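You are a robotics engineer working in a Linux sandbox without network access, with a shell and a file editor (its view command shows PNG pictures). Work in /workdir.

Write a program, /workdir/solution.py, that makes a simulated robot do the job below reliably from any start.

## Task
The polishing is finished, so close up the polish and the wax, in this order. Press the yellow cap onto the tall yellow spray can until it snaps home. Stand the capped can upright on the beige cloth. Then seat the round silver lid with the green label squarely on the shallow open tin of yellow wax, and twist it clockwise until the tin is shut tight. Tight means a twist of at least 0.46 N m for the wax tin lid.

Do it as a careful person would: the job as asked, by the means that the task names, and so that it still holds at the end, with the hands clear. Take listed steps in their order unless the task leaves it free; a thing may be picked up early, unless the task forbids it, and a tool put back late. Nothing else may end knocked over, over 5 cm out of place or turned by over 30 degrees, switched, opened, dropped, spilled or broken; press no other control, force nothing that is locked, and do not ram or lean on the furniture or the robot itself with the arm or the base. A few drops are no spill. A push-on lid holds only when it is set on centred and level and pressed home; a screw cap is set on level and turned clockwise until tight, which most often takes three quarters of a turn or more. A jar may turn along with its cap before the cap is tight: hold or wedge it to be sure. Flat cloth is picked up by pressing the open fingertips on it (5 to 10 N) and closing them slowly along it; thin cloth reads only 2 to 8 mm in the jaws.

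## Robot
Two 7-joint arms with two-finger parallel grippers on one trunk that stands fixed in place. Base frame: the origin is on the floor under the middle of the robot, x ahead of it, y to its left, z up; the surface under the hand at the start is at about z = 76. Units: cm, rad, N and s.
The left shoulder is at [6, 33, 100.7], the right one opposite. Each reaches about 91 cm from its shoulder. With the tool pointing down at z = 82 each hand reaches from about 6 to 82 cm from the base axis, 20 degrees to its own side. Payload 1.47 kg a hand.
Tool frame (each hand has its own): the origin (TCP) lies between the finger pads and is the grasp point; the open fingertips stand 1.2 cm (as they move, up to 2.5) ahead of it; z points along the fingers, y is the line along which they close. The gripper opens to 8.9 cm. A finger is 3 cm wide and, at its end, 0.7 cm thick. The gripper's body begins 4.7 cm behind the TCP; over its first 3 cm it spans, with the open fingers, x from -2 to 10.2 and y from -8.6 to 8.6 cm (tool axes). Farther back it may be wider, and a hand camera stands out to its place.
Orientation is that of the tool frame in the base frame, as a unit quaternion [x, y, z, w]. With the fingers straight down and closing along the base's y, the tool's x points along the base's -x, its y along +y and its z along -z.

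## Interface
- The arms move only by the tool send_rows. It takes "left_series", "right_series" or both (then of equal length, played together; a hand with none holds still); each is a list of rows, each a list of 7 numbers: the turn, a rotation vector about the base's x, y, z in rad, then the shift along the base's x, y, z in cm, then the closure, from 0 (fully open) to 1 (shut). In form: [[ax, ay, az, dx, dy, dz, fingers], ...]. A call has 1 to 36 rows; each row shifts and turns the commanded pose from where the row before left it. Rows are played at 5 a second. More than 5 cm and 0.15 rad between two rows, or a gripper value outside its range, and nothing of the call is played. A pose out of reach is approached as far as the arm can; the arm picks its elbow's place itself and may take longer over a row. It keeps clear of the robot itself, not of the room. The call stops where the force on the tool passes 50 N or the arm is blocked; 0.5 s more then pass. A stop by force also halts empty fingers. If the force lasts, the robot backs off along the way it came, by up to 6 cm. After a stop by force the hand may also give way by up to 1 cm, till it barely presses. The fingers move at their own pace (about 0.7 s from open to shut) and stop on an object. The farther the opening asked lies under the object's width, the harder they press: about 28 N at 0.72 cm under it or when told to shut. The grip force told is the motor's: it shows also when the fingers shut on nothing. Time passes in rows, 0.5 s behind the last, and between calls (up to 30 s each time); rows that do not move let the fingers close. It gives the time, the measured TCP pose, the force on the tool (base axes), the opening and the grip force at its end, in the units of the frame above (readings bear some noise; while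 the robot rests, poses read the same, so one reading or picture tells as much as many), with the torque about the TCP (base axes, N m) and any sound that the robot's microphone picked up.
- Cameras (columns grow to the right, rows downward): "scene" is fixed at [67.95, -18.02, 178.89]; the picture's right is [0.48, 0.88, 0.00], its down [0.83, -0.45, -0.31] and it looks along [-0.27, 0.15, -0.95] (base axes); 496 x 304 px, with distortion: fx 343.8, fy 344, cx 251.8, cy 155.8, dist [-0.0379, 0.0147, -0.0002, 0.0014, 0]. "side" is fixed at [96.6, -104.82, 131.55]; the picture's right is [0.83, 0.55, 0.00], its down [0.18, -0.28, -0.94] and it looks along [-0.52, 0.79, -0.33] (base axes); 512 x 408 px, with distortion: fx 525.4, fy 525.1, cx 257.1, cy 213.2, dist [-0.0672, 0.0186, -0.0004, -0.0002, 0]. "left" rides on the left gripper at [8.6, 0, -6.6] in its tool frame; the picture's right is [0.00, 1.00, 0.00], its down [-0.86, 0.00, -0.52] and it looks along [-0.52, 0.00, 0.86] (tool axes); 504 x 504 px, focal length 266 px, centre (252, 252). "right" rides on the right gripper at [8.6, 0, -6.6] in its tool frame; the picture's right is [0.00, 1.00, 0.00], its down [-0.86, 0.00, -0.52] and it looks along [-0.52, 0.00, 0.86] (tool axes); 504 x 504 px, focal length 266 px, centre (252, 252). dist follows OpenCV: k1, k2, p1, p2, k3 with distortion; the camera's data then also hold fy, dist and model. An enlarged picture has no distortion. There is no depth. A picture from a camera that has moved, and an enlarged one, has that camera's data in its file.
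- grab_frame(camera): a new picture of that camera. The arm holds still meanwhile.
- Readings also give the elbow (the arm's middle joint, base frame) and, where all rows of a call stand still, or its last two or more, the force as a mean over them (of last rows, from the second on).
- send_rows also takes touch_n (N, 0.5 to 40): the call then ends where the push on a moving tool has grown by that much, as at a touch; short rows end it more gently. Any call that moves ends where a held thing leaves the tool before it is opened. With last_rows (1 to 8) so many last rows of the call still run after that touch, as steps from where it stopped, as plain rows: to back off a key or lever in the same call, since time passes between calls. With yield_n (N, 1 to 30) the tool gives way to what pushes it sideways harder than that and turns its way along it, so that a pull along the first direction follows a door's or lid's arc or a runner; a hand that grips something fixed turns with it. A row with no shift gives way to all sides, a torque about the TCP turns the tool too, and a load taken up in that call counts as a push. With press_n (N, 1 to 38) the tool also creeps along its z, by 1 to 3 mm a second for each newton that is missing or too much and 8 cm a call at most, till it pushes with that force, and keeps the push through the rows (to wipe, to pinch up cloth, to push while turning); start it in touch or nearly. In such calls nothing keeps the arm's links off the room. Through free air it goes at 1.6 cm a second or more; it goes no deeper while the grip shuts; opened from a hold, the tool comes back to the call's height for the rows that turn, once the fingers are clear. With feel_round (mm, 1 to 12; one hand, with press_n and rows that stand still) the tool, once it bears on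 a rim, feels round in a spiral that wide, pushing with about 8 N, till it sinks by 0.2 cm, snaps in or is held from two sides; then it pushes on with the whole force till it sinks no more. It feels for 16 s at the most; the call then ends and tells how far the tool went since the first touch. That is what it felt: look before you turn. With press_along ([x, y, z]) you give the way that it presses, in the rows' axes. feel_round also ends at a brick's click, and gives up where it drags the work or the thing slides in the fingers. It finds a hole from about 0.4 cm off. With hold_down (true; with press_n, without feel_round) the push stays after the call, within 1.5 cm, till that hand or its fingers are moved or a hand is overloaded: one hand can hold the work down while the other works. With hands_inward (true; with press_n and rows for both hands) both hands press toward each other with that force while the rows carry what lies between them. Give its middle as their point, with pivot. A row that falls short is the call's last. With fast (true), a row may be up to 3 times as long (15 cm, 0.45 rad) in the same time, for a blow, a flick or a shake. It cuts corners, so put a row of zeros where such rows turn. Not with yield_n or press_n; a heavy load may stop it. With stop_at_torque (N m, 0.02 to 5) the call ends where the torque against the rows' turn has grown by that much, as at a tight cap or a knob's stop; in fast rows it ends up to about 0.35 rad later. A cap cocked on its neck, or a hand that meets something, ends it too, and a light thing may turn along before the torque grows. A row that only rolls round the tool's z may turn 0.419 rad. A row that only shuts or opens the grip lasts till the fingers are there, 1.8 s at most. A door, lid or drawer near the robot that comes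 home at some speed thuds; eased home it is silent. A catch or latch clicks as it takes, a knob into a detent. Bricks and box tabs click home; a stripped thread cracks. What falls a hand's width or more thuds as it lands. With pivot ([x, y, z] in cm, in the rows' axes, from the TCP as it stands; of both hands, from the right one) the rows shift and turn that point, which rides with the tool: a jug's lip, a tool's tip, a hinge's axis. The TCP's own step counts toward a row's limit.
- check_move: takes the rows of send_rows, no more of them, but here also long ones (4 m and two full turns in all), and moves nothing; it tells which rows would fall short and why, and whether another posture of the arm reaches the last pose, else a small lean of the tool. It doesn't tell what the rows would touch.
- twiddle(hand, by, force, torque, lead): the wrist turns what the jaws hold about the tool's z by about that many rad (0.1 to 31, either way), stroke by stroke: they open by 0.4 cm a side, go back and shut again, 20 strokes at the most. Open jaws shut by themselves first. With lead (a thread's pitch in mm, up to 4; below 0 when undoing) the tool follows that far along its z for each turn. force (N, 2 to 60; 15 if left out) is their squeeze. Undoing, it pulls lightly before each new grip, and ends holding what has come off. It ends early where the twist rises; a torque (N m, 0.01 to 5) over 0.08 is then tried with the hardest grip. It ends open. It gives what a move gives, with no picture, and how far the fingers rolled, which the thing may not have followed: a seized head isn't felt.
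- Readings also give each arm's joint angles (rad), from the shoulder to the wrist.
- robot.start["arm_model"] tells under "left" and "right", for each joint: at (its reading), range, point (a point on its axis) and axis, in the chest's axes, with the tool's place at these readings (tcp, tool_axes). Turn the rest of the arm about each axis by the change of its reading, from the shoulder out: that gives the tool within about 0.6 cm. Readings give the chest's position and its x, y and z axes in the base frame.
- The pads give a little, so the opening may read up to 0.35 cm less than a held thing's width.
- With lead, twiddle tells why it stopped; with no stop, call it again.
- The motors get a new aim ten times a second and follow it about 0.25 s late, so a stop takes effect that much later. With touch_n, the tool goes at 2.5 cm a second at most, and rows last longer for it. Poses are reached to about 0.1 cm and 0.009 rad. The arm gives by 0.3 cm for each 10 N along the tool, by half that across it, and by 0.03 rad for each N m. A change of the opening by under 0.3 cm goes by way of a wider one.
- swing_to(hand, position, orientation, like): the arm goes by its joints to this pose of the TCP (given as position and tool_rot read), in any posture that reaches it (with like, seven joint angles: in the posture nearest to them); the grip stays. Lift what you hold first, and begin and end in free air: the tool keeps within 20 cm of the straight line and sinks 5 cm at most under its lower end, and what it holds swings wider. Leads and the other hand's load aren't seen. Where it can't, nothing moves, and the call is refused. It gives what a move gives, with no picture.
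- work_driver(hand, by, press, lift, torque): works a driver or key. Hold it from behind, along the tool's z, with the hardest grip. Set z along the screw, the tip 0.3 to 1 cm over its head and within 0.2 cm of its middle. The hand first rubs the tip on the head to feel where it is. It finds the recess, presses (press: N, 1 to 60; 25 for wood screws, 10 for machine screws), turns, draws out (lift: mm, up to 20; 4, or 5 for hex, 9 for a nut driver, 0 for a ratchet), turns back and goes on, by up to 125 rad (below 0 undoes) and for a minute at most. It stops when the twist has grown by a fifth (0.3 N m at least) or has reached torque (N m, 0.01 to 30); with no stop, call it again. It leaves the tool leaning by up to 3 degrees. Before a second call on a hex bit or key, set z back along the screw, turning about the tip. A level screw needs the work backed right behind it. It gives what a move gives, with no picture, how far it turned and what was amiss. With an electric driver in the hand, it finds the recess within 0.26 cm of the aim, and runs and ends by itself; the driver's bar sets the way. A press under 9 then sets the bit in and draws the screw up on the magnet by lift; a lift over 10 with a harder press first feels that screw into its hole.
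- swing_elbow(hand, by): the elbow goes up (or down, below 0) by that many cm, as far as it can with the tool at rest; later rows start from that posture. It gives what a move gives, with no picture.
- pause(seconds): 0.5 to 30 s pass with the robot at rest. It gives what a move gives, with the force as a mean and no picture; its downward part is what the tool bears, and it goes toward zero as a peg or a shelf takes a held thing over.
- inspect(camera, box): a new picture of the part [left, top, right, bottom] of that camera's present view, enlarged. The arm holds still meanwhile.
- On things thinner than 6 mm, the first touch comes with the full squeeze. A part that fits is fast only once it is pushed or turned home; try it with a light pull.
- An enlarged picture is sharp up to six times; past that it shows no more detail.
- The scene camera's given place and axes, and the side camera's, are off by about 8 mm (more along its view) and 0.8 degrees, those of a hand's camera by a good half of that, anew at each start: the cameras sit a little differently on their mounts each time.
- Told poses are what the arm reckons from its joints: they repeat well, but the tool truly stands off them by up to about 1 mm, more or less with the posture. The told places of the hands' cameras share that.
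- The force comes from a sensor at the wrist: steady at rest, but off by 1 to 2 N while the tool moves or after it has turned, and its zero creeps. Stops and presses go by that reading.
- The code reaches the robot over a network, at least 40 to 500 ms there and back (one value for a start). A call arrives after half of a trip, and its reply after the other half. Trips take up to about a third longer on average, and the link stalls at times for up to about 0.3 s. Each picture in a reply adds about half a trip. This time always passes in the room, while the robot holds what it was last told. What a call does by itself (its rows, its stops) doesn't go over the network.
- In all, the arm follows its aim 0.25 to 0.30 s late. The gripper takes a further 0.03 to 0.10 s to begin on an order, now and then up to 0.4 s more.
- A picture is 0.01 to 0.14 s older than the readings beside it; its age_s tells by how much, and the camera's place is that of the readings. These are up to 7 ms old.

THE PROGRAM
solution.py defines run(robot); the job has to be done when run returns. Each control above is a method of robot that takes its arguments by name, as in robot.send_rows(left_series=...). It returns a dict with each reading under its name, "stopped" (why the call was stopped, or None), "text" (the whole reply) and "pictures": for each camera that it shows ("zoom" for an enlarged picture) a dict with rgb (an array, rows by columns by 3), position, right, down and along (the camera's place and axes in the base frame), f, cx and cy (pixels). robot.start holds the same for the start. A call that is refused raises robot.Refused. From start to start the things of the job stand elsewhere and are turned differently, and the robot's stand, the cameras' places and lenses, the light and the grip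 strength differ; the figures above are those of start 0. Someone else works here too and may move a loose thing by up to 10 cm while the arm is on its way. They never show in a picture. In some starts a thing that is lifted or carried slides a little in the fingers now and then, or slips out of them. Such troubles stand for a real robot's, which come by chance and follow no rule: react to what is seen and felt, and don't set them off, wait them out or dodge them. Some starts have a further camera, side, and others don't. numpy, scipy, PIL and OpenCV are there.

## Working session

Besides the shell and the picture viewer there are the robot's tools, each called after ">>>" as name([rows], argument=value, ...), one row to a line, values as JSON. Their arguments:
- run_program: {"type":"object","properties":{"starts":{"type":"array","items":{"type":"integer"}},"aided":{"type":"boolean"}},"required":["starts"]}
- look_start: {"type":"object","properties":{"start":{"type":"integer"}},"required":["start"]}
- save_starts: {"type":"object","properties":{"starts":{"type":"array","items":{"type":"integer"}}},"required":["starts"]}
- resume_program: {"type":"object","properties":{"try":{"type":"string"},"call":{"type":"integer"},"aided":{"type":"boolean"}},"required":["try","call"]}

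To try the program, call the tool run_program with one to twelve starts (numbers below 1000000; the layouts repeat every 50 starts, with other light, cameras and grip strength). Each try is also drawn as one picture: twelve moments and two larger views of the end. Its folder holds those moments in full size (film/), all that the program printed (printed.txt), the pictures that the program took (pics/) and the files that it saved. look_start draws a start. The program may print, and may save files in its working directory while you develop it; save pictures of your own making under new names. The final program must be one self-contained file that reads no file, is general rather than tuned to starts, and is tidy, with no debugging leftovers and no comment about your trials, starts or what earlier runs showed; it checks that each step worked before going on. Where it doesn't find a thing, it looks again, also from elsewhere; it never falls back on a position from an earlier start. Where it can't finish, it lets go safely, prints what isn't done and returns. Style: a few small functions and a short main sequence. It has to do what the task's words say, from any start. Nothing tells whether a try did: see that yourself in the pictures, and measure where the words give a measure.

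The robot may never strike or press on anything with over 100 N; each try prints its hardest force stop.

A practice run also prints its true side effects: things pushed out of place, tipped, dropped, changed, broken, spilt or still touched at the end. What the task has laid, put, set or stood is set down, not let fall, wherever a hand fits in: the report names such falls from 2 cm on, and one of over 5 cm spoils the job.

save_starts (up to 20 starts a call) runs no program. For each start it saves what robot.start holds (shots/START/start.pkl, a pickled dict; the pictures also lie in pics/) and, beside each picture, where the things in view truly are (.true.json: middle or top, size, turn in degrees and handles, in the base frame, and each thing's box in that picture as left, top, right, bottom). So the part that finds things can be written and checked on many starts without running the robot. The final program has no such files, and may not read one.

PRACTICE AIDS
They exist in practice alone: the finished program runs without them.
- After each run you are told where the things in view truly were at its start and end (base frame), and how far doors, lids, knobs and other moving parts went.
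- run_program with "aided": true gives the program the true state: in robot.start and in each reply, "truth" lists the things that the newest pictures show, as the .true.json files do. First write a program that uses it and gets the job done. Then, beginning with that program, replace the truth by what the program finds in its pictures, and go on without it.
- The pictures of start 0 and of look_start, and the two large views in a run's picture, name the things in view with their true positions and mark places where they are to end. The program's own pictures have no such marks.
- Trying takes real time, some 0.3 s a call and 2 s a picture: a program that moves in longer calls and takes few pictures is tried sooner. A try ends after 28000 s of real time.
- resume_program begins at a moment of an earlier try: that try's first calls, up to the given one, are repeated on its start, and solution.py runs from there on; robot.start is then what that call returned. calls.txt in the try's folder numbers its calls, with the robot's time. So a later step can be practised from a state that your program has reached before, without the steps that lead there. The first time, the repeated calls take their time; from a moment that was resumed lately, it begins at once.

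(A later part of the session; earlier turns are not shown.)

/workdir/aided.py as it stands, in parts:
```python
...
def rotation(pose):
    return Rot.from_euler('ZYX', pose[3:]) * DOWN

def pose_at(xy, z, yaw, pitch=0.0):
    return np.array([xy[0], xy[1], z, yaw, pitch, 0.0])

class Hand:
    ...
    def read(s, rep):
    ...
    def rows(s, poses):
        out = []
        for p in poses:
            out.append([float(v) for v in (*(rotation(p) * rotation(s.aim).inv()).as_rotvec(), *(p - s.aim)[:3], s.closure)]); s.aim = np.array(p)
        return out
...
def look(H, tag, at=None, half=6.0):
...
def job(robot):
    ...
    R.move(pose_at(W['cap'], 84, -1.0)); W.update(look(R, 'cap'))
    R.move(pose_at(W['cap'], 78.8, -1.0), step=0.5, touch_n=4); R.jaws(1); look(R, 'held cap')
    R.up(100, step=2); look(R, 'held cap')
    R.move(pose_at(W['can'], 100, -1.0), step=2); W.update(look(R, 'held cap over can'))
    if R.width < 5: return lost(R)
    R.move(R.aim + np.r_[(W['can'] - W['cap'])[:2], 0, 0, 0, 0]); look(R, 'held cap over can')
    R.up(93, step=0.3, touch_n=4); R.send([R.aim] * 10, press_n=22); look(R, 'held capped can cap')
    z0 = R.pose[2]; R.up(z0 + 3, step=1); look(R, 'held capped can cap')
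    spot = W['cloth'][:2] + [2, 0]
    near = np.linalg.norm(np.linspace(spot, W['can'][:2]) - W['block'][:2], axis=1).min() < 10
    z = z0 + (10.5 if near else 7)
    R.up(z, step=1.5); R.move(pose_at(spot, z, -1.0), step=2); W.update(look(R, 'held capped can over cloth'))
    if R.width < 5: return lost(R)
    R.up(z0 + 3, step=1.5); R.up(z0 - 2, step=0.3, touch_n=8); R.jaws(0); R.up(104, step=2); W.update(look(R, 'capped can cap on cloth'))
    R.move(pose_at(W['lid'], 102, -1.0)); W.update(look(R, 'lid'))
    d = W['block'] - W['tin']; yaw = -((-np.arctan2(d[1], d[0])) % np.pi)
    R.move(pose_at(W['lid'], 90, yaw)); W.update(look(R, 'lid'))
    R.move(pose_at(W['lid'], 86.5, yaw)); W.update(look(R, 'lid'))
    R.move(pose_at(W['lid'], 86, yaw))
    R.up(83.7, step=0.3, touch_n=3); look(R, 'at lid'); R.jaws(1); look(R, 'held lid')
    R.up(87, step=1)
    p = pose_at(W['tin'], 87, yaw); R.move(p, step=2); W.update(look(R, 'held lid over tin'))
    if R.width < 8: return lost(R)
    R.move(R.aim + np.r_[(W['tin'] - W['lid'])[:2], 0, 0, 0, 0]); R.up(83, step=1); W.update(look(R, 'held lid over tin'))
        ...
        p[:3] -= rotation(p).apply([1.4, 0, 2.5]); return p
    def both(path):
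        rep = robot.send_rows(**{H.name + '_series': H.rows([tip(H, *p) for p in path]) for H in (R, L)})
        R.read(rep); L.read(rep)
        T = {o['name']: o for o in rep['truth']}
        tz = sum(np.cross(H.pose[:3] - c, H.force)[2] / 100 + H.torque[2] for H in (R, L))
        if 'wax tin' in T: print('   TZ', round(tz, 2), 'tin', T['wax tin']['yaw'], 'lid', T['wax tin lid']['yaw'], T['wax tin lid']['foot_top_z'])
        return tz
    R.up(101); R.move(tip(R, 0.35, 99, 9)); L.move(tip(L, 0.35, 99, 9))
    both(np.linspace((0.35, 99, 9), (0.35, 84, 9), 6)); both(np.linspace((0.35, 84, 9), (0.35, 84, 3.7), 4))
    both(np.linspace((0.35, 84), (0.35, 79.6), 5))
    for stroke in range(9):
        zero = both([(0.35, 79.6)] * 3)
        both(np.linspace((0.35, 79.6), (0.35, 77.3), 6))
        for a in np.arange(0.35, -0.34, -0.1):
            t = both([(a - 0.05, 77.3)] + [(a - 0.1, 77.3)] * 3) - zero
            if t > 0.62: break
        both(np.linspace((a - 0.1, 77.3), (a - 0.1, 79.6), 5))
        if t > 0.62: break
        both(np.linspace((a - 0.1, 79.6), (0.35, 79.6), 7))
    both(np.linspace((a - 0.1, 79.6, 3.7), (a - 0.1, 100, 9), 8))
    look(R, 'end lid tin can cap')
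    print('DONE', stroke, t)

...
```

>>> run_program(starts=[1,4], aided=true)

```text
start 1: the program crashed; ended at 345 s after 208 calls; force stops 1, the hardest at 52 N; side effects: none; picture: runs/008_start1/film.png
truly, at the start (base frame, cm): furniture polish can middle [46.3, 43.7, 85.7], turned 28.0 degrees; polishing cloth middle [56.6, -27.0, 76.8], its own corners [[50.5, -14.0, 76.1], [58.4, -29.1, 76.1], [60.8, -39.9, 76.1], [70.4, -25.9, 76.1]], 70% lying open; wax tin middle [31.1, 8.7, 77.1], turned -85.0 degrees; wax tin lid middle [40.0, 8.0, 83.5], turned -90.0 degrees; lid middle [36.0, -20.0, 78.6], turned -90.0 degrees; maple test block middle [40.0, 8.0, 79.5], turned -90.0 degrees; bench brush middle [56.8, 26.9, 78.3], turned -90.0 degrees; cross screwdriver middle [54.5, 2.0, 77.5], turned -86.0 degrees
truly, at the end (base frame, cm): furniture polish can middle [58.8, -27.0, 85.9], turned 28.0 degrees; polishing cloth middle [56.6, -26.9, 76.6], its own corners [[50.6, -13.9, 76.1], [58.1, -29.2, 76.0], [60.9, -39.9, 76.1], [70.4, -25.8, 76.2]], 70% lying open; wax tin middle [31.4, 8.7, 77.1], turned -90.0 degrees; wax tin lid middle [31.4, 8.7, 78.2], turned 161.0 degrees; maple test block middle [40.0, 8.0, 79.5], turned -90.0 degrees; cross screwdriver middle [54.5, 2.0, 77.5], turned -86.0 degrees; spare pickup middle [60.5, 7.0, 76.8], turned -90.0 degrees; bench brush middle [56.8, 26.9, 78.3], turned -90.0 degrees; penlight battery middle [64.0, -6.5, 78.5], turned -90.0 degrees; pencil middle [64.5, 25.5, 76.4], turned -81.0 degrees; red test probe middle [72.5, -0.5, 76.5], turned -90.0 degrees; black test probe middle [72.5, 14.5, 76.5], turned -90.0 degrees; lid middle [58.7, -26.7, 95.1], turned -90.0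 degrees
truly, parts that move: first tuning key turns from 0 (shut) to 360 (open) degrees: 0 at the start, 0 to 0 on the way, 0 at the end; second tuning key turns from 0 (shut) to 360 (open) degrees: 0 at the start, 0 to 0 on the way, 0 at the end; third tuning key turns from 0 (shut) to 360 (open) degrees: 0 at the start, 0 to 0 on the way, 0 at the end
5] stops so far: 1, the hardest at 52 N
   TZ 0.01 tin -90.0 lid 161.0 [77.6, 78.7]
r 339.1 [30.45  5.49 81.65 -4.96 -0.37  0.  ] f [ 0.2 -0.1 -0.6] tz -0.01 w 0.0 22.2 q [ 1.45  0.11 -0.39  2.54  0.76  0.2   2.15] stops so far: 1, the hardest at 52 N
l 339.1 [32.46 11.91 81.66  4.48 -0.37 -0.01] f [-1.5  0.7  0.1] tz -0.03 w 0.0 22.2 q [-0.36 -0.27  0.91  2.73  0.96  0.72  1.1 ] stops so far: 1, the hardest at 52 N
   TZ 0.02 tin -90.0 lid 161.0 [77.6, 78.7]
r 340.7 [30.11  5.61 81.66 -5.06 -0.37  0.  ] f [ 0.3 -0.1 -0.5] tz 0.01 w 0.0 21.7 q [ 1.5   0.1  -0.42  2.56  0.68  0.15  2.35] stops so far: 1, the hardest at 52 N
l 340.7 [32.76 11.76 81.63  4.38 -0.37 -0.01] f [-1.7  1.4  0.3] tz -0.01 w 0.0 21.7 q [-0.38 -0.22  0.91  2.69  0.88  0.73  1.05] stops so far: 1, the hardest at 52 N
   TZ 0.08 tin -90.0 lid 161.0 [77.6, 78.7]
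r 342.5 [30.08  5.5  83.85 -5.06 -0.37  0.  ] f [ 0.1 -0.1 -0.6] tz -0.02 w 0.0 22.2 q [ 1.53  0.02 -0.49  2.58  0.42  0.19  2.55] stops so far: 1, the hardest at 52 N
l 342.5 [32.79 11.77 83.99  4.38 -0.37 -0.01] f [-1.8  1.1  0.1] tz -0.01 w 0.0 21.9 q [-0.36 -0.32  0.87  2.68  0.88  0.84  1.07] stops so far: 1, the hardest at 52 N
   TZ 0.05 tin -90.0 lid 161.0 [77.6, 78.7]
r 344.8 [32.32  5.54 83.97 -4.36 -0.37 -0.  ] f [-0.1 -0.2 -0.9] tz -0.03 w 0.0 22.3 q [ 1.49  0.13 -0.6   2.37  0.75  0.6   1.5 ] stops so far: 1, the hardest at 52 N
l 344.8 [30.45 11.9  84.01  5.08 -0.38 -0.01] f [-0.9  0.6  0. ] tz -0.06 w 0.0 21.6 q [-0.2  -0.67  0.95  2.89  1.26  0.74  1.64] stops so far: 1, the hardest at 52 N
   TZ -0.07 tin -90.0 lid 161.0 [77.6, 78.7]
Traceback (most recent call last):
  File "solution.py", line 155, in run
    try: job(robot)
         ~~~^^^^^^^
  File "solution.py", line 147, in job
    both(np.linspace((a - 0.1, 79.6, 3.7), (a - 0.1, 100, 9), 8))
    ~~~~^^^^^^^^^^^^^^^^^^^^^^^^^^^^^^^^^^^^^^^^^^^^^^^^^^^^^^^^^
  File "solution.py", line 129, in both
    rep = robot.send_rows(**{H.name + '_series': H.rows([tip(H, *p) for p in path]) for H in (R, L)})
Refused: row 1 steps farther than a row can; nothing moved

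start 4: the program ran to its end; ended at 175 s after 120 calls; force stops 0; side effects: none; picture: runs/008_start4/film.png
truly, at the start (base frame, cm): furniture polish can middle [45.4, 28.2, 85.7], turned 175.0 degrees; polishing cloth middle [66.6, -22.0, 76.8], its own corners [[60.5, -9.0, 76.1], [68.4, -24.1, 76.1], [70.9, -34.9, 76.1], [80.4, -20.9, 76.1]], 70% lying open; wax tin middle [47.1, -25.4, 77.1], turned 86.0 degrees; lid middle [46.0, -15.0, 78.6], turned -90.0 degrees; wax tin lid middle [50.0, 13.0, 83.5], turned -90.0 degrees; maple test block middle [50.0, 13.0, 79.5], turned -90.0 degrees
truly, at the end (base frame, cm): furniture polish can middle [68.6, -21.7, 85.9], turned 176.0 degrees; polishing cloth middle [66.5, -21.9, 76.6], its own corners [[60.7, -8.8, 76.1], [68.0, -24.2, 76.0], [70.8, -34.9, 76.2], [80.4, -20.9, 76.1]], 70% lying open; wax tin middle [47.5, -25.6, 77.1], turned 78.0 degrees; lid middle [68.6, -21.5, 95.1], turned -89.0 degrees; wax tin lid middle [47.5, -25.6, 78.1], turned 93.0 degrees; guitar neck middle [68.9, -45.7, 78.7], turned -90.0 degrees; penlight battery middle [74.0, -1.5, 78.5], turned -90.0 degrees; maple test block middle [50.0, 13.0, 79.5], turned -90.0 degrees; cross screwdriver middle [64.5, 7.0, 77.5], turned -86.0 degrees; guitar end jack plug middle [80.0, -18.0, 76.7], turned 179.0 degrees; guitar body middle [65.3, -66.3, 79.4], turned -90.0 degrees; spare pickup middle [70.5, 12.0, 76.8], turned -90.0 degrees
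truly, parts that move: first tuning key turns from 0 (shut) to 360 (open) degrees: 0 at the start, 0 to 0 on the way, 0 at the end; second tuning key turns from 0 (shut) to 360 (open) degrees: 0 at the start, 0 to 0 on the way, 0 at the end; third tuning key turns from 0 (shut) to 360 (open) degrees: 0 at the start, 0 to 0 on the way, 0 at the end; guitar volume knob turns from 0 (shut) to 270 (open) degrees: 270 at the start, 270 to 270 on the way, 270 at the end
```

```bash
cd /workdir; D=$(ls -d runs/* | tail -2 | head -1); sed -e 's/ q \[[^]]*\]//' -e 's/  */ /g' -e 's/(.* hand): the force on the tool changed by as much as was asked/touch/' $D/printed.txt | cut -c1-200 | grep -v '^ *$' | awk 'NR>14 && NR<32 || NR>56 && NR<125 || /TZ|DONE/' | head -140
```

```text
l 21.0 [ 46.29 43.78 101.17 0.5 -0. -0. ] f [-0.2 0.4 0. ] tz -0.04 w 8.87 0.1
 look can can [46.3, 43.7, 85.7] 0
l 22.4 [46.32 43.62 99. 0.5 0. 0. ] f [0. 0.1 0.3] tz -0.04 w 8.87 0.1
 look can can [46.3, 43.7, 85.7] 0
l 26.6 [46.29 43.67 91.8 0.5 0. 0. ] f [ 0.1 0.3 -0.1] tz -0.01 w 8.87 0.1
l 28.5 [46.3 43.65 91.81 0.5 0. 0. ] f [-0.1 0.2 -0.1] tz -0.01 w 5.68 27.3
 look held can can [46.3, 43.7, 85.7] 0
l 30.3 [46.27 43.66 96.33 0.5 0. 0. ] f [-0.1 0.2 -2.9] tz -0.01 w 5.68 26.8
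l 33.7 [33.98 20.95 96.26 0.5 0. 0.01] f [ 0.1 0.2 -3.2] tz -0.02 w 5.68 27.1
 look held can can [34.0, 21.0, 90.2] 0
l 35.2 [33.98 20.92 93.94 0.5 0. 0.01] f [ 0. 0.4 -2.9] tz 0.0 w 5.68 27.1
l 37.9 [33.94 20.92 91.86 0.5 0.01 0.01] f [ 0.1 -0.2 -3.2] tz 0.0 w 5.68 27.1 stopped in row 10 touch
l 39.3 [33.93 20.92 91.86 0.5 0.01 0.01] f [-0.2 0. -0.3] tz 0.0 w 8.87 0.1
l 41.3 [ 33.94 20.94 102.05 0.5 0. 0. ] f [ 0. -0.4 -0.4] tz -0.01 w 8.87 0.0
 look can can [34.0, 21.0, 85.7] 0
l 44.6 [ 32.05 44.98 108.05 0.8 -0. -0.01] f [-0.5 0. 0.3] tz -0.02 w 8.87 0.0
r 47.8 [ 31.1 8.66 108.08 -0. 0. 0. ] f [-0.1 0.2 0. ] tz 0.0 w 8.87 0.0
r 81.3 [ 36.02 -20.04 78.76 -1. -0. 0. ] f [ 0. 0.2 -0.2] tz 0.0 w 5.6 27.1
 look held cap cap [36.0, -20.0, 78.6] 0
r 84.7 [ 36. -20.06 100.04 -1. 0. 0. ] f [ 0.2 0.1 -0.2] tz -0.01 w 5.6 26.8
 look held cap cap [36.0, -20.0, 99.9] 0
r 90.0 [33.92 20.9 99.99 -1. 0. 0.01] f [0.2 0.5 0.1] tz 0.01 w 5.6 26.5
 look held cap over can can [34.0, 21.0, 85.7] 0 cap [33.8, 21.0, 99.8] 1
r 91.4 [34.13 20.91 99.96 -1. 0. 0.01] f [-0.1 0.1 -0.4] tz 0.0 w 5.6 26.4
 look held cap over can can [34.0, 21.0, 85.7] 0 cap [34.1, 21.0, 99.8] 1
r 96.4 [34.05 20.94 95.26 -1. 0. 0. ] f [-0.1 0.2 0.9] tz 0.0 w 5.6 26.2 stopped in row 19 touch
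r 99.2 [34.08 21.13 95.11 -1. 0.01 0.01] f [-2.9 -4.7 21.9] tz 0.02 w 5.6 26.9 heard: snap
 look held capped can cap can [34.0, 21.1, 85.8] 1 cap [34.0, 21.2, 95.0] 1
r 101.1 [34.08 20.93 96.55 -1. 0. -0. ] f [ 0.2 0.2 -2.9] tz 0.0 w 5.6 27.0
 look held capped can cap can [34.0, 20.9, 87.2] 0 cap [34.0, 21.0, 96.4] 0
r 103.7 [ 34.13 20.86 105.5 -1. -0. -0. ] f [ 0.4 0. -3.3] tz 0.0 w 5.6 26.0
r 109.9 [ 58.63 -27.13 105.5 -1. -0. 0. ] f [ 0. 0.5 -3.1] tz 0.0 w 5.6 27.1
 look held capped can over cloth can [58.7, -27.2, 96.1] 1 cloth [56.6, -27.0, 76.8] None cap [58.7, -27.1, 105.4] 1
r 112.0 [ 58.7 -27.14 98.18 -1. -0. 0. ] f [ 0.1 0. -3.2] tz 0.01 w 5.6 26.6
r 115.4 [ 58.76 -27.09 95.29 -1. -0. 0. ] f [ 0.2 0.1 -1. ] tz 0.0 w 5.6 27.2 stopped in row 13 touch
r 116.9 [ 58.66 -27.14 95.24 -1. -0. 0. ] f [0.1 0.1 0. ] tz 0.0 w 8.87 0.0
r 118.7 [ 58.61 -27.13 103.91 -1. -0. 0. ] f [ 0.3 0. -0.1] tz -0.01 w 8.87 0.1
 look capped can cap on cloth can [58.8, -27.0, 85.9] 2 cloth [56.6, -26.9, 76.6] None cap [58.7, -26.7, 95.1] 2
r 121.9 [ 40.14 7.9 101.97 -1. -0. -0. ] f [0.6 0.2 0. ] tz 0.01 w 8.87 0.1
 look lid lid [40.0, 8.0, 83.5] 0
r 124.5 [39.94 8. 90. -0.08 0.01 0.01] f [0. 0.5 0. ] tz 0.02 w 8.87 0.0
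 look lid lid [40.0, 8.0, 83.5] 0
r 125.8 [39.9 8.1 86.64 -0.08 0.01 0.01] f [0.3 0.5 0.1] tz 0.01 w 8.87 0.1
 look lid lid [40.0, 8.0, 83.5] 0
r 127.2 [39.99 7.91 85.89 -0.08 -0. -0.01] f [0.3 0.4 0.3] tz 0.01 w 8.87 0.0
r 129.6 [40.04 7.97 83.63 -0.08 -0. -0.01] f [0. 0.3 0.1] tz 0.01 w 8.87 0.1
 look at lid lid [40.0, 8.0, 83.5] 0
r 131.7 [40.05 7.98 83.65 -0.08 -0. -0.01] f [-0.3 -0.1 2.6] tz 0.01 w 8.55 27.2
 look held lid lid [40.0, 8.0, 83.6] 0
r 133.7 [40.05 7.86 86.92 -0.08 -0. -0. ] f [ 0.1 0.1 -0.1] tz 0.01 w 8.55 26.9
r 135.8 [31.09 8.75 87.01 -0.08 -0. 0. ] f [ 0. -0.2 -0.4] tz 0.0 w 8.55 26.8
 look held lid over tin tin [31.1, 8.7, 77.1] 0 lid [31.1, 8.8, 86.9] 1
r 137.2 [31.07 8.65 87.03 -0.08 -0. 0. ] f [-0.1 0.1 -0.4] tz 0.01 w 8.55 27.1
r 138.8 [31.1 8.67 82.97 -0.08 -0. 0. ] f [ 0. 0. -0.1] tz 0.01 w 8.55 26.9
 look held lid over tin tin [31.1, 8.7, 77.1] 0 lid [31.0, 8.7, 82.9] 1
r 140.2 [31.16 8.67 82.02 -0.08 -0. 0. ] f [-0.1 -0.1 -0.1] tz 0.0 w 8.55 26.8
r 144.9 [31.22 8.66 78.44 -0.08 -0.01 0. ] f [0.1 0.1 0.7] tz 0.02 w 8.55 26.9 stopped in row 20 touch
 look held lid on tin tin [31.2, 8.7, 77.1] 1 lid [31.2, 8.7, 78.3] 1
r 147.1 [31.25 8.7 78.37 -0.08 -0.01 -0. ] f [-0.8 -4. 8.9] tz 0.01 w 8.55 27.6
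r 148.8 [31.35 8.74 78.31 -0.58 -0. 0. ] f [ 0.8 -0.4 4.6] tz 0.07 w 8.55 27.3
r 150.5 [31.35 8.72 78.31 -0.58 -0. 0. ] f [-0.2 -0.2 -0.4] tz 0.0 w 8.87 0.0
r 152.5 [31.15 8.61 89.67 -0.58 -0. 0. ] f [-0.1 -0.3 -0.5] tz 0.0 w 8.87 0.1
 look lid on tin tin [31.3, 8.7, 77.1] 0 lid [31.3, 8.7, 78.3] 0
r 154.4 [31.17 8.64 89.73 -0.58 -0. -0. ] f [-0.1 0. -0.3] tz 0.0 w 0.0 21.9
l 157.0 [ 31.95 44.97 108.02 0.8 -0. -0.01] f [-0.4 0.2 -0.3] tz -0.03 w 0.0 22.0
r 158.4 [ 31.18 8.6 101.06 -0.58 -0. 0. ] f [-0.1 -0.1 -0.2] tz -0.01 w 0.0 21.3
r 164.8 [ 34.29 0.54 101.8 -4.37 -0.38 0.01] f [ 0.1 -0.8 -0.6] tz -0.04 w 0.0 21.6
l 171.8 [ 28.31 16.83 101.85 5.06 -0.38 -0.01] f [-1.3 0.6 -0.4] tz -0.04 w 0.0 22.0
r 173.8 [34.2 0.54 86.87 -4.37 -0.38 0.01] f [ 0.2 -0.7 -0.8] tz -0.03 w 0.0 22.2
l 173.8 [28.29 16.83 86.79 5.07 -0.38 -0.01] f [-0.7 1. -0.1] tz -0.07 w 0.0 21.9
 TZ -0.08 tin -87.0 lid -118.0 [77.7, 78.8]
r 175.4 [32.36 5.59 86.87 -4.37 -0.38 0. ] f [ 0. -0.8 -0.8] tz -0.03 w 0.0 22.1
l 175.4 [30.06 11.73 86.8 5.07 -0.38 -0.01] f [-0.7 1.3 -0.4] tz -0.08 w 0.0 22.1
 TZ -0.11 tin -87.0 lid -118.0 [77.7, 78.8]
r 177.2 [32.39 5.53 82.51 -4.37 -0.38 0. ] f [ 0.2 -0.4 -0.8] tz -0.03 w 0.0 21.8
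l 177.2 [30.16 11.8 82.44 5.07 -0.38 -0.01] f [-1. 1. -0.5] tz -0.06 w 0.0 21.3
 TZ -0.07 tin -87.0 lid -118.0 [77.7, 78.8]
r 178.6 [32.37 5.52 82.45 -4.37 -0.38 0. ] f [-0.2 -0.6 -0.9] tz -0.05 w 0.0 22.1
l 178.6 [30.15 11.79 82.46 5.07 -0.38 -0.01] f [-0.9 1. -0.3] tz -0.07 w 0.0 22.1
 TZ -0.12 tin -87.0 lid -118.0 [77.7, 78.8]
r 180.8 [32.58 5.51 81.67 -4.36 -0.37 0. ] f [-0.7 -1.6 1.6] tz -0.03 w 0.0 21.1 stops so far: 1, the hardest at 52 N stopped in row 6 (left hand): the force on the tool passed its limit at 52 N (the 
l 180.8 [30.35 11.89 81.75 5.07 -0.37 -0.01] f [-1.7 3.5 4.9] tz -0.08 w 0.0 21.3 stops so far: 1, the hardest at 52 N stopped in row 6 (left hand): the force on the tool passed its limit at 52 N (the
 TZ -0.13 tin -87.0 lid -118.0 [77.7, 78.8]
r 182.4 [32.29 5.46 81.66 -4.46 -0.37 -0.01] f [ 1.5 -1. 1.9] tz -0.02 w 0.0 21.2 stops so far: 1, the hardest at 52 N
l 182.4 [30.6 11.94 81.73 4.97 -0.37 -0.01] f [-2.7 3.5 5.3] tz -0.06 w 0.0 21.1 stops so far: 1, the hardest at 52 N
 TZ 0.02 tin -87.0 lid -122.0 [77.7, 78.8]
 TZ 0.02 tin -87.0 lid -128.0 [77.7, 78.8]
 TZ 0.06 tin -88.0 lid -134.0 [77.7, 78.8]
 TZ 0.1 tin -88.0 lid -139.0 [77.7, 78.8]
 TZ 0.09 tin -88.0 lid -145.0 [77.7, 78.8]
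 TZ 0.07 tin -88.0 lid -150.0 [77.7, 78.8]
 TZ 0.08 tin -88.0 lid -156.0 [77.7, 78.8]
 TZ 0.03 tin -88.0 lid -156.0 [77.7, 78.8]
 TZ -0.13 tin -88.0 lid -156.0 [77.7, 78.8]
 TZ -0.1 tin -88.0 lid -156.0 [77.7, 78.8]
 TZ -0.06 tin -88.0 lid -156.0 [77.7, 78.8]
 TZ -0.04 tin -88.0 lid -162.0 [77.7, 78.8]
 TZ 0.06 tin -88.0 lid -166.0 [77.7, 78.8]
 TZ 0.04 tin -88.0 lid -172.0 [77.7, 78.8]
 TZ 0.06 tin -89.0 lid -177.0 [77.7, 78.8]
 TZ 0.1 tin -89.0 lid 178.0 [77.6, 78.8]
 TZ 0.01 tin -89.0 lid 173.0 [77.6, 78.7]
 TZ 0.11 tin -89.0 lid 173.0 [77.6, 78.8]
 TZ 0.06 tin -89.0 lid 173.0 [77.6, 78.7]
 TZ -0.12 tin -89.0 lid 173.0 [77.6, 78.7]
 TZ -0.11 tin -89.0 lid 173.0 [77.6, 78.7]
 TZ -0.06 tin -89.0 lid 173.0 [77.6, 78.8]
 TZ -0.01 tin -89.0 lid 168.0 [77.6, 78.7]
 TZ 0.02 tin -89.0 lid 166.0 [77.6, 78.7]
 TZ -0.05 tin -89.0 lid 164.0 [77.6, 78.7]
 TZ -0.03 tin -89.0 lid 164.0 [77.6, 78.7]
 TZ 0.02 tin -89.0 lid 164.0 [77.6, 78.7]
 TZ 0.05 tin -89.0 lid 163.0 [77.6, 78.7]
 TZ 0.06 tin -89.0 lid 163.0 [77.6, 78.7]
 TZ 0.05 tin -89.0 lid 163.0 [77.6, 78.7]
 TZ -0.09 tin -89.0 lid 163.0 [77.6, 78.7]
 TZ -0.12 tin -89.0 lid 163.0 [77.6, 78.7]
 TZ -0.1 tin -89.0 lid 163.0 [77.6, 78.7]
 TZ -0.09 tin -89.0 lid 162.0 [77.6, 78.7]
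 TZ -0.04 tin -89.0 lid 162.0 [77.6, 78.7]
 TZ -0.02 tin -89.0 lid 162.0 [77.6, 78.7]
 TZ -0.01 tin -89.0 lid 162.0 [77.6, 78.7]
 TZ 0.02 tin -89.0 lid 162.0 [77.6, 78.7]
 TZ 0.03 tin -89.0 lid 162.0 [77.6, 78.7]
 TZ 0.05 tin -89.0 lid 162.0 [77.6, 78.7]
 TZ 0.01 tin -89.0 lid 162.0 [77.6, 78.7]
 TZ -0.1 tin -89.0 lid 162.0 [77.6, 78.7]
 TZ -0.08 tin -89.0 lid 162.0 [77.6, 78.7]
 TZ -0.13 tin -89.0 lid 162.0 [77.6, 78.7]
 TZ -0.07 tin -89.0 lid 162.0 [77.6, 78.7]
 TZ -0.07 tin -89.0 lid 162.0 [77.6, 78.7]
 TZ -0.01 tin -89.0 lid 162.0 [77.6, 78.7]
 TZ 0.03 tin -89.0 lid 161.0 [77.6, 78.7]
 TZ -0.01 tin -89.0 lid 161.0 [77.6, 78.7]
 TZ 0.03 tin -89.0 lid 161.0 [77.6, 78.7]
 TZ 0.03 tin -89.0 lid 161.0 [77.6, 78.7]
 TZ 0.05 tin -89.0 lid 161.0 [77.6, 78.7]
 TZ -0.11 tin -89.0 lid 161.0 [77.6, 78.7]
 TZ -0.1 tin -89.0 lid 161.0 [77.6, 78.7]
 TZ -0.09 tin -89.0 lid 161.0 [77.6, 78.7]
```

```bash
cd /workdir && grep -n " 178.6 s" runs/008_start1/calls.txt; grep -E "TZ|DONE" runs/008_start4/printed.txt | tail -12; cp aided.py solution.py; cat >> solution.py <<'E'
def run(robot):
    R, L = Hand(robot, 'right'), Hand(robot, 'left'); R.closure = L.closure = 1
    c = np.array([31.3, 8.7, 78.7])
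    def tip(H, a, z, r=3.7):
        phi = H.side * np.pi / 2 + a
        p = pose_at(c[:2] + r * np.array([np.cos(phi), np.sin(phi)]), z, H.side * 1.5 * np.pi + a, -0.38)
        p[:3] -= rotation(p).apply([1.4, 0, 2.5]); return p
    def both(path, **kw):
        rep = robot.send_rows(**{H.name + '_series': H.rows([tip(H, *p) for p in path]) for H in (R, L)}, **kw)
        R.read(rep); L.read(rep)
        T = {o['name']: o for o in rep['truth']}
        tz = sum(np.cross(H.pose[:3] - c, H.force)[2] / 100 + H.torque[2] for H in (R, L))
        if 'wax tin' in T: print('   TZ', round(tz, 2), 'tin', T['wax tin']['centre'], T['wax tin']['yaw'], 'lid', T['wax tin lid']['yaw'], (T['wax tin']['yaw'] - T['wax tin lid']['yaw'] - 5) % 360)
        return tz
    P = dict(press_n=28, press_along=[0, 0, -1])
    for stroke in range(5):
        zero = both([(0.35, 79.2)] * 3)
        both([(0.35, 79.2)] * 10, **P)
        for a in np.arange(0.35, -0.34, -0.175):
            t = both([(a - 0.06, 79.2), (a - 0.12, 79.2)] + [(a - 0.175, 79.2)] * 3, **P) - zero
            if t > 0.62: break
        both([(a - 0.175, 79.2)] * 2)
        for H in (R, L): H.aim[2] = H.pose[2]
        both(np.linspace((a - 0.175, 79), (a - 0.175, 82), 8))
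        for H in (R, L): H.aim = H.pose.copy()
        if t > 0.62: break
        both(np.linspace((a - 0.175, 80.5), (0.35, 80), 7))
    print(' ' * 3000)
E
```

```text
109:109 178.6 s send_rows
   TZ 0.02 tin 81.0 lid 122.0 [77.6, 78.7]
   TZ -0.16 tin 81.0 lid 123.0 [77.6, 78.7]
   TZ 0.1 tin 81.0 lid 121.0 [77.6, 78.7]
   TZ 0.12 tin 81.0 lid 116.0 [77.6, 78.7]
   TZ 0.17 tin 81.0 lid 110.0 [77.5, 78.7]
   TZ 0.34 tin 81.0 lid 106.0 [77.5, 78.7]
   TZ 0.39 tin 80.0 lid 101.0 [77.5, 78.7]
   TZ 0.52 tin 79.0 lid 98.0 [77.5, 78.7]
   TZ 0.65 tin 78.0 lid 94.0 [77.5, 78.6]
   TZ 0.06 tin 78.0 lid 93.0 [77.6, 78.7]
   TZ 0.06 tin 78.0 lid 93.0 [77.6, 78.7]
DONE 0 0.63472
```

>>> resume_program(try="008_start1", call=109, aided=true)

```text
start 1: the program ran to its end; ended at 243 s after 34 calls; force stops 0; side effects: none; picture: runs/009_start1/film.png
truly, at the start (base frame, cm): furniture polish can middle [46.3, 43.7, 85.7], turned 28.0 degrees; polishing cloth middle [56.6, -27.0, 76.8], its own corners [[50.5, -14.0, 76.1], [58.4, -29.1, 76.1], [60.8, -39.9, 76.1], [70.4, -25.9, 76.1]], 70% lying open; wax tin middle [31.1, 8.7, 77.1], turned -85.0 degrees; wax tin lid middle [40.0, 8.0, 83.5], turned -90.0 degrees; lid middle [36.0, -20.0, 78.6], turned -90.0 degrees; maple test block middle [40.0, 8.0, 79.5], turned -90.0 degrees; bench brush middle [56.8, 26.9, 78.3], turned -90.0 degrees; cross screwdriver middle [54.5, 2.0, 77.5], turned -86.0 degrees
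truly, at the end (base frame, cm): furniture polish can middle [58.8, -27.0, 85.9], turned 28.0 degrees; polishing cloth middle [56.6, -26.9, 76.6], its own corners [[50.6, -13.9, 76.1], [58.1, -29.2, 76.0], [60.9, -39.9, 76.1], [70.4, -25.8, 76.2]], 70% lying open; wax tin middle [32.5, 8.4, 77.1], turned -93.0 degrees; wax tin lid middle [32.5, 8.4, 78.1], turned 93.0 degrees; maple test block middle [40.0, 8.0, 79.5], turned -90.0 degrees; cross screwdriver middle [54.5, 2.0, 77.5], turned -86.0 degrees; spare pickup middle [60.5, 7.0, 76.8], turned -90.0 degrees; bench brush middle [56.8, 26.9, 78.3], turned -90.0 degrees; penlight battery middle [64.0, -6.5, 78.5], turned -90.0 degrees; pencil middle [64.5, 25.5, 76.4], turned -81.0 degrees; black test probe middle [72.5, 14.5, 76.5], turned -90.0 degrees; red test probe middle [72.5, -0.5, 76.5], turned -90.0 degrees; lid middle [58.7, -26.7, 95.1], turned -90.0 degrees
truly, parts that move: first tuning key turns from 0 (shut) to 360 (open) degrees: 0 at the start, 0 to 0 on the way, 0 at the end; second tuning key turns from 0 (shut) to 360 (open) degrees: 0 at the start, 0 to 0 on the way, 0 at the end; third tuning key turns from 0 (shut) to 360 (open) degrees: 0 at the start, 0 to 0 on the way, 0 at the end; fourth tuning key turns from 0 (shut) to 360 (open) degrees: -0 at the start, -0 to -0 on the way, -0 at the end
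```

```bash
cd /workdir && cat > tools/log.sh <<'E'
#!/bin/bash
sed -e 's/ q \[[^]]*\]//' -e 's/  */ /g' -e 's/(.* hand): the force on the tool changed by as much as was asked/touch/' $1/printed.txt | cut -c1-${2:-200} | grep -v '^ *$'
E
chmod +x tools/log.sh; D=$(ls -d runs/* | tail -1); tools/log.sh $D > /tmp/l.txt; head -29 /tmp/l.txt; echo ...; tail -24 /tmp/l.txt
```

```text
r 178.6 [32.37 5.52 82.44 -4.37 -0.38 0. ] f [-0.2 -0.6 -0.9] tz -0.05 w 0.0 22.2
l 178.6 [30.13 11.78 82.47 5.07 -0.38 -0.01] f [-0.9 1. -0.3] tz -0.07 w 0.0 21.6
r 180.0 [32.51 5.63 82.05 -4.37 -0.38 0. ] f [-0.1 -0.3 -0.6] tz -0.04 w 0.0 21.8
l 180.0 [30.14 11.89 81.98 5.06 -0.38 -0. ] f [-0.8 1.1 -0.4] tz -0.07 w 0.0 21.8
 TZ -0.1 tin [31.3, 8.7, 77.1] -87.0 lid -118.0 26.0
r 182.8 [32.63 5.62 81.58 -4.36 -0.37 -0.01] f [-5.9 -8.1 26.7] tz -0.03 w 0.0 21.0
l 182.8 [30.26 11.91 81.67 5.06 -0.38 0.01] f [-7.9 7.9 26.9] tz -0.03 w 0.0 20.5
 TZ -0.18 tin [31.4, 8.7, 77.1] -87.0 lid -119.0 27.0
r 184.5 [32.31 5.51 81.58 -4.54 -0.38 -0.01] f [-4.2 -8.3 29.3] tz -0.06 w 0.0 20.9
l 184.5 [30.75 12.03 81.64 4.88 -0.37 0. ] f [-10.7 5.6 27.3] tz -0.07 w 0.0 21.4
 TZ -0.02 tin [31.5, 8.7, 77.1] -87.0 lid -126.0 34.0
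r 186.3 [31.77 5.45 81.58 -4.71 -0.38 -0.01] f [-1.7 -7.5 26.5] tz -0.07 w 0.0 21.0
l 186.3 [31.41 12.15 81.62 4.71 -0.38 0. ] f [-8.8 6.5 26.3] tz -0.02 w 0.0 20.9
 TZ 0.13 tin [31.5, 8.8, 77.1] -87.0 lid -136.0 44.0
r 188.1 [31.15 5.47 81.56 -4.89 -0.39 -0.02] f [-2.6 -8.1 27.9] tz -0.04 w 0.0 21.2
l 188.1 [32.17 12.15 81.6 4.54 -0.37 0.01] f [-6.1 7.8 26.8] tz -0.06 w 0.0 21.2
 TZ 0.11 tin [31.6, 8.8, 77.1] -87.0 lid -148.0 56.0
r 189.9 [30.54 5.64 81.53 -5.06 -0.39 -0.01] f [-3. -7.8 28.1] tz -0.05 w 0.0 21.2
l 189.9 [32.84 11.97 81.57 4.36 -0.37 0.01] f [-4.7 7.6 27.8] tz -0.04 w 0.0 21.3
 TZ 0.15 tin [31.6, 8.8, 77.1] -88.0 lid -159.0 66.0
r 191.1 [30.55 5.64 81.53 -5.06 -0.39 -0.01] f [-2.8 -7.8 27.9] tz -0.05 w 0.0 20.5
l 191.1 [32.86 11.97 81.58 4.36 -0.37 0.01] f [-4. 8. 27.7] tz -0.05 w 0.0 21.1
 TZ 0.13 tin [31.6, 8.8, 77.1] -88.0 lid -159.0 66.0
r 193.5 [30.21 5.51 83.34 -5.06 -0.38 -0. ] f [-0.1 -0.5 -0.7] tz -0.01 w 0.0 22.1
l 193.5 [32.4 11.87 83.76 4.36 -0.38 0. ] f [-1.7 1.3 0. ] tz -0.01 w 0.0 21.7
 TZ 0.05 tin [31.6, 8.8, 77.1] -88.0 lid -160.0 67.0
r 195.7 [32.42 5.62 82.86 -4.36 -0.38 0. ] f [ 0. -0.4 -0.6] tz -0.03 w 0.0 21.4
l 195.7 [30.19 11.86 82.84 5.06 -0.38 -0. ] f [-0.8 1.2 -0.4] tz -0.08 w 0.0 21.9
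 TZ -0.1 tin [31.6, 8.8, 77.1] -88.0 lid -160.0 67.0
...
r 230.1 [32.51 5.51 82.86 -4.37 -0.39 0. ] f [-0.1 -0.4 -0.8] tz -0.04 w 0.0 21.9
l 230.1 [30.18 11.83 82.9 5.06 -0.38 -0. ] f [-0.8 0.8 -0.1] tz -0.08 w 0.0 21.7
 TZ -0.11 tin [32.2, 8.6, 77.1] -89.0 lid 118.0 148.0
r 231.6 [32.53 5.57 82.05 -4.37 -0.39 0. ] f [-0.1 -0.4 -0.6] tz -0.03 w 0.0 21.7
l 231.6 [30.17 11.84 82.12 5.06 -0.38 -0. ] f [-1.1 0.9 -0.2] tz -0.05 w 0.0 22.4
 TZ -0.06 tin [32.2, 8.6, 77.1] -89.0 lid 118.0 148.0
r 234.3 [32.59 5.61 81.47 -4.36 -0.39 -0.01] f [-7. -9.6 27.4] tz -0.05 w 0.0 20.9
l 234.3 [30.25 11.83 81.41 5.06 -0.37 0. ] f [-7.8 7.6 27.5] tz -0.02 w 0.0 21.0
 TZ -0.25 tin [32.3, 8.6, 77.1] -88.0 lid 118.0 149.0
r 236.1 [32.33 5.59 81.44 -4.54 -0.39 -0.02] f [-2.3 -6.5 26.5] tz -0.08 w 0.0 20.8
l 236.1 [30.71 12.1 81.4 4.89 -0.38 -0. ] f [-12.5 8.2 29.4] tz -0.05 w 0.0 21.2
 TZ 0.11 tin [32.3, 8.6, 77.1] -88.0 lid 111.0 156.0
r 237.9 [32. 5.62 81.44 -4.72 -0.39 -0.02] f [ 1.3 -6.2 27.5] tz -0.04 w 0.0 20.9
l 237.9 [31.24 12.25 81.38 4.71 -0.37 -0. ] f [-11.7 11. 27.3] tz -0.02 w 0.0 20.9
 TZ 0.35 tin [32.4, 8.6, 77.1] -89.0 lid 104.0 162.0
r 239.7 [31.66 5.67 81.44 -4.89 -0.4 -0.02] f [ 6.2 -6.2 27.6] tz -0.04 w 0.0 21.5
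l 239.7 [31.75 12.39 81.37 4.54 -0.36 -0.01] f [-14.1 14.2 28.8] tz -0.02 w 0.0 21.1
 TZ 0.69 tin [32.4, 8.6, 77.1] -90.0 lid 97.0 168.0
r 240.9 [31.65 5.66 81.44 -4.89 -0.4 -0.02] f [ 5.8 -6.4 27.7] tz -0.04 w 0.0 20.9
l 240.9 [31.82 12.37 81.35 4.54 -0.36 -0.01] f [-12.8 13.9 27.7] tz -0.02 w 0.0 20.5
 TZ 0.64 tin [32.5, 8.6, 77.1] -90.0 lid 96.0 169.0
r 243.3 [30.7 5.44 83.16 -4.89 -0.38 -0. ] f [-0.1 -0.4 -0.7] tz -0.03 w 0.0 21.8
l 243.3 [31.87 11.97 84.08 4.53 -0.38 -0. ] f [-1.4 1.1 -0.1] tz -0.04 w 0.0 21.9
 TZ -0.02 tin [32.5, 8.4, 77.1] -93.0 lid 93.0 169.0
```

```bash
cd /workdir && python3 - <<'E'
s=open('aided.py').read()
a=s.index("    for stroke in range(9):"); b=s.index("    look(R, 'end lid")
s=s[:a]+"""    P = dict(press_n=28, press_along=[0, 0, -1])
    for stroke in range(1):
        zero = both([(0.35, 79.2)] * 3); look(R, 'lean lid on tin')
        both([(0.35, 79.2)] * 10, **P)
        for a in np.arange(0.35, -0.34, -0.1):
            t = both([(a - 0.05, 79.2)] + [(a - 0.1, 79.2)] * 3, **P) - zero
            if t > 0.68: break
        both(np.linspace((a - 0.1, 79.5), (a - 0.1, 83), 8))
        for H in (R, L): H.aim = H.pose.copy()
    both(np.linspace((a - 0.1, 82, 3.7), (a - 0.1, 85, 6), 4)); look(R, 'lean lid on tin')
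    both(np.linspace((a - 0.1, 86, 6), (a - 0.1, 100, 9), 6))
"""+s[b:]
s=s.replace("def both(path):","def both(path, **kw):").replace("for H in (R, L)})","for H in (R, L)}, **kw)").replace("a, -0.38)","a, -0.34)")
s=s.replace("spot = W['cloth'][:2] + [2, 0]","spot = W['cloth'][:2] + [(0, 0), (4, -2), (4, 0), (0, 3), (2, 3), (5, 1)][int(abs(W['tin'][0] * 10)) % 6]; print('CLOTH', spot - W['cloth'][:2])")
s=s.replace("yaw = -((-np.arctan2(d[1], d[0])) % np.pi)","yaw = -((-np.arctan2(d[1], d[0])) % np.pi) if np.linalg.norm(d[:2]) <= 12.5 else -1.0")
open('aided.py','w').write(s)
E
cp aided.py solution.py
```

```text
(no output)
```

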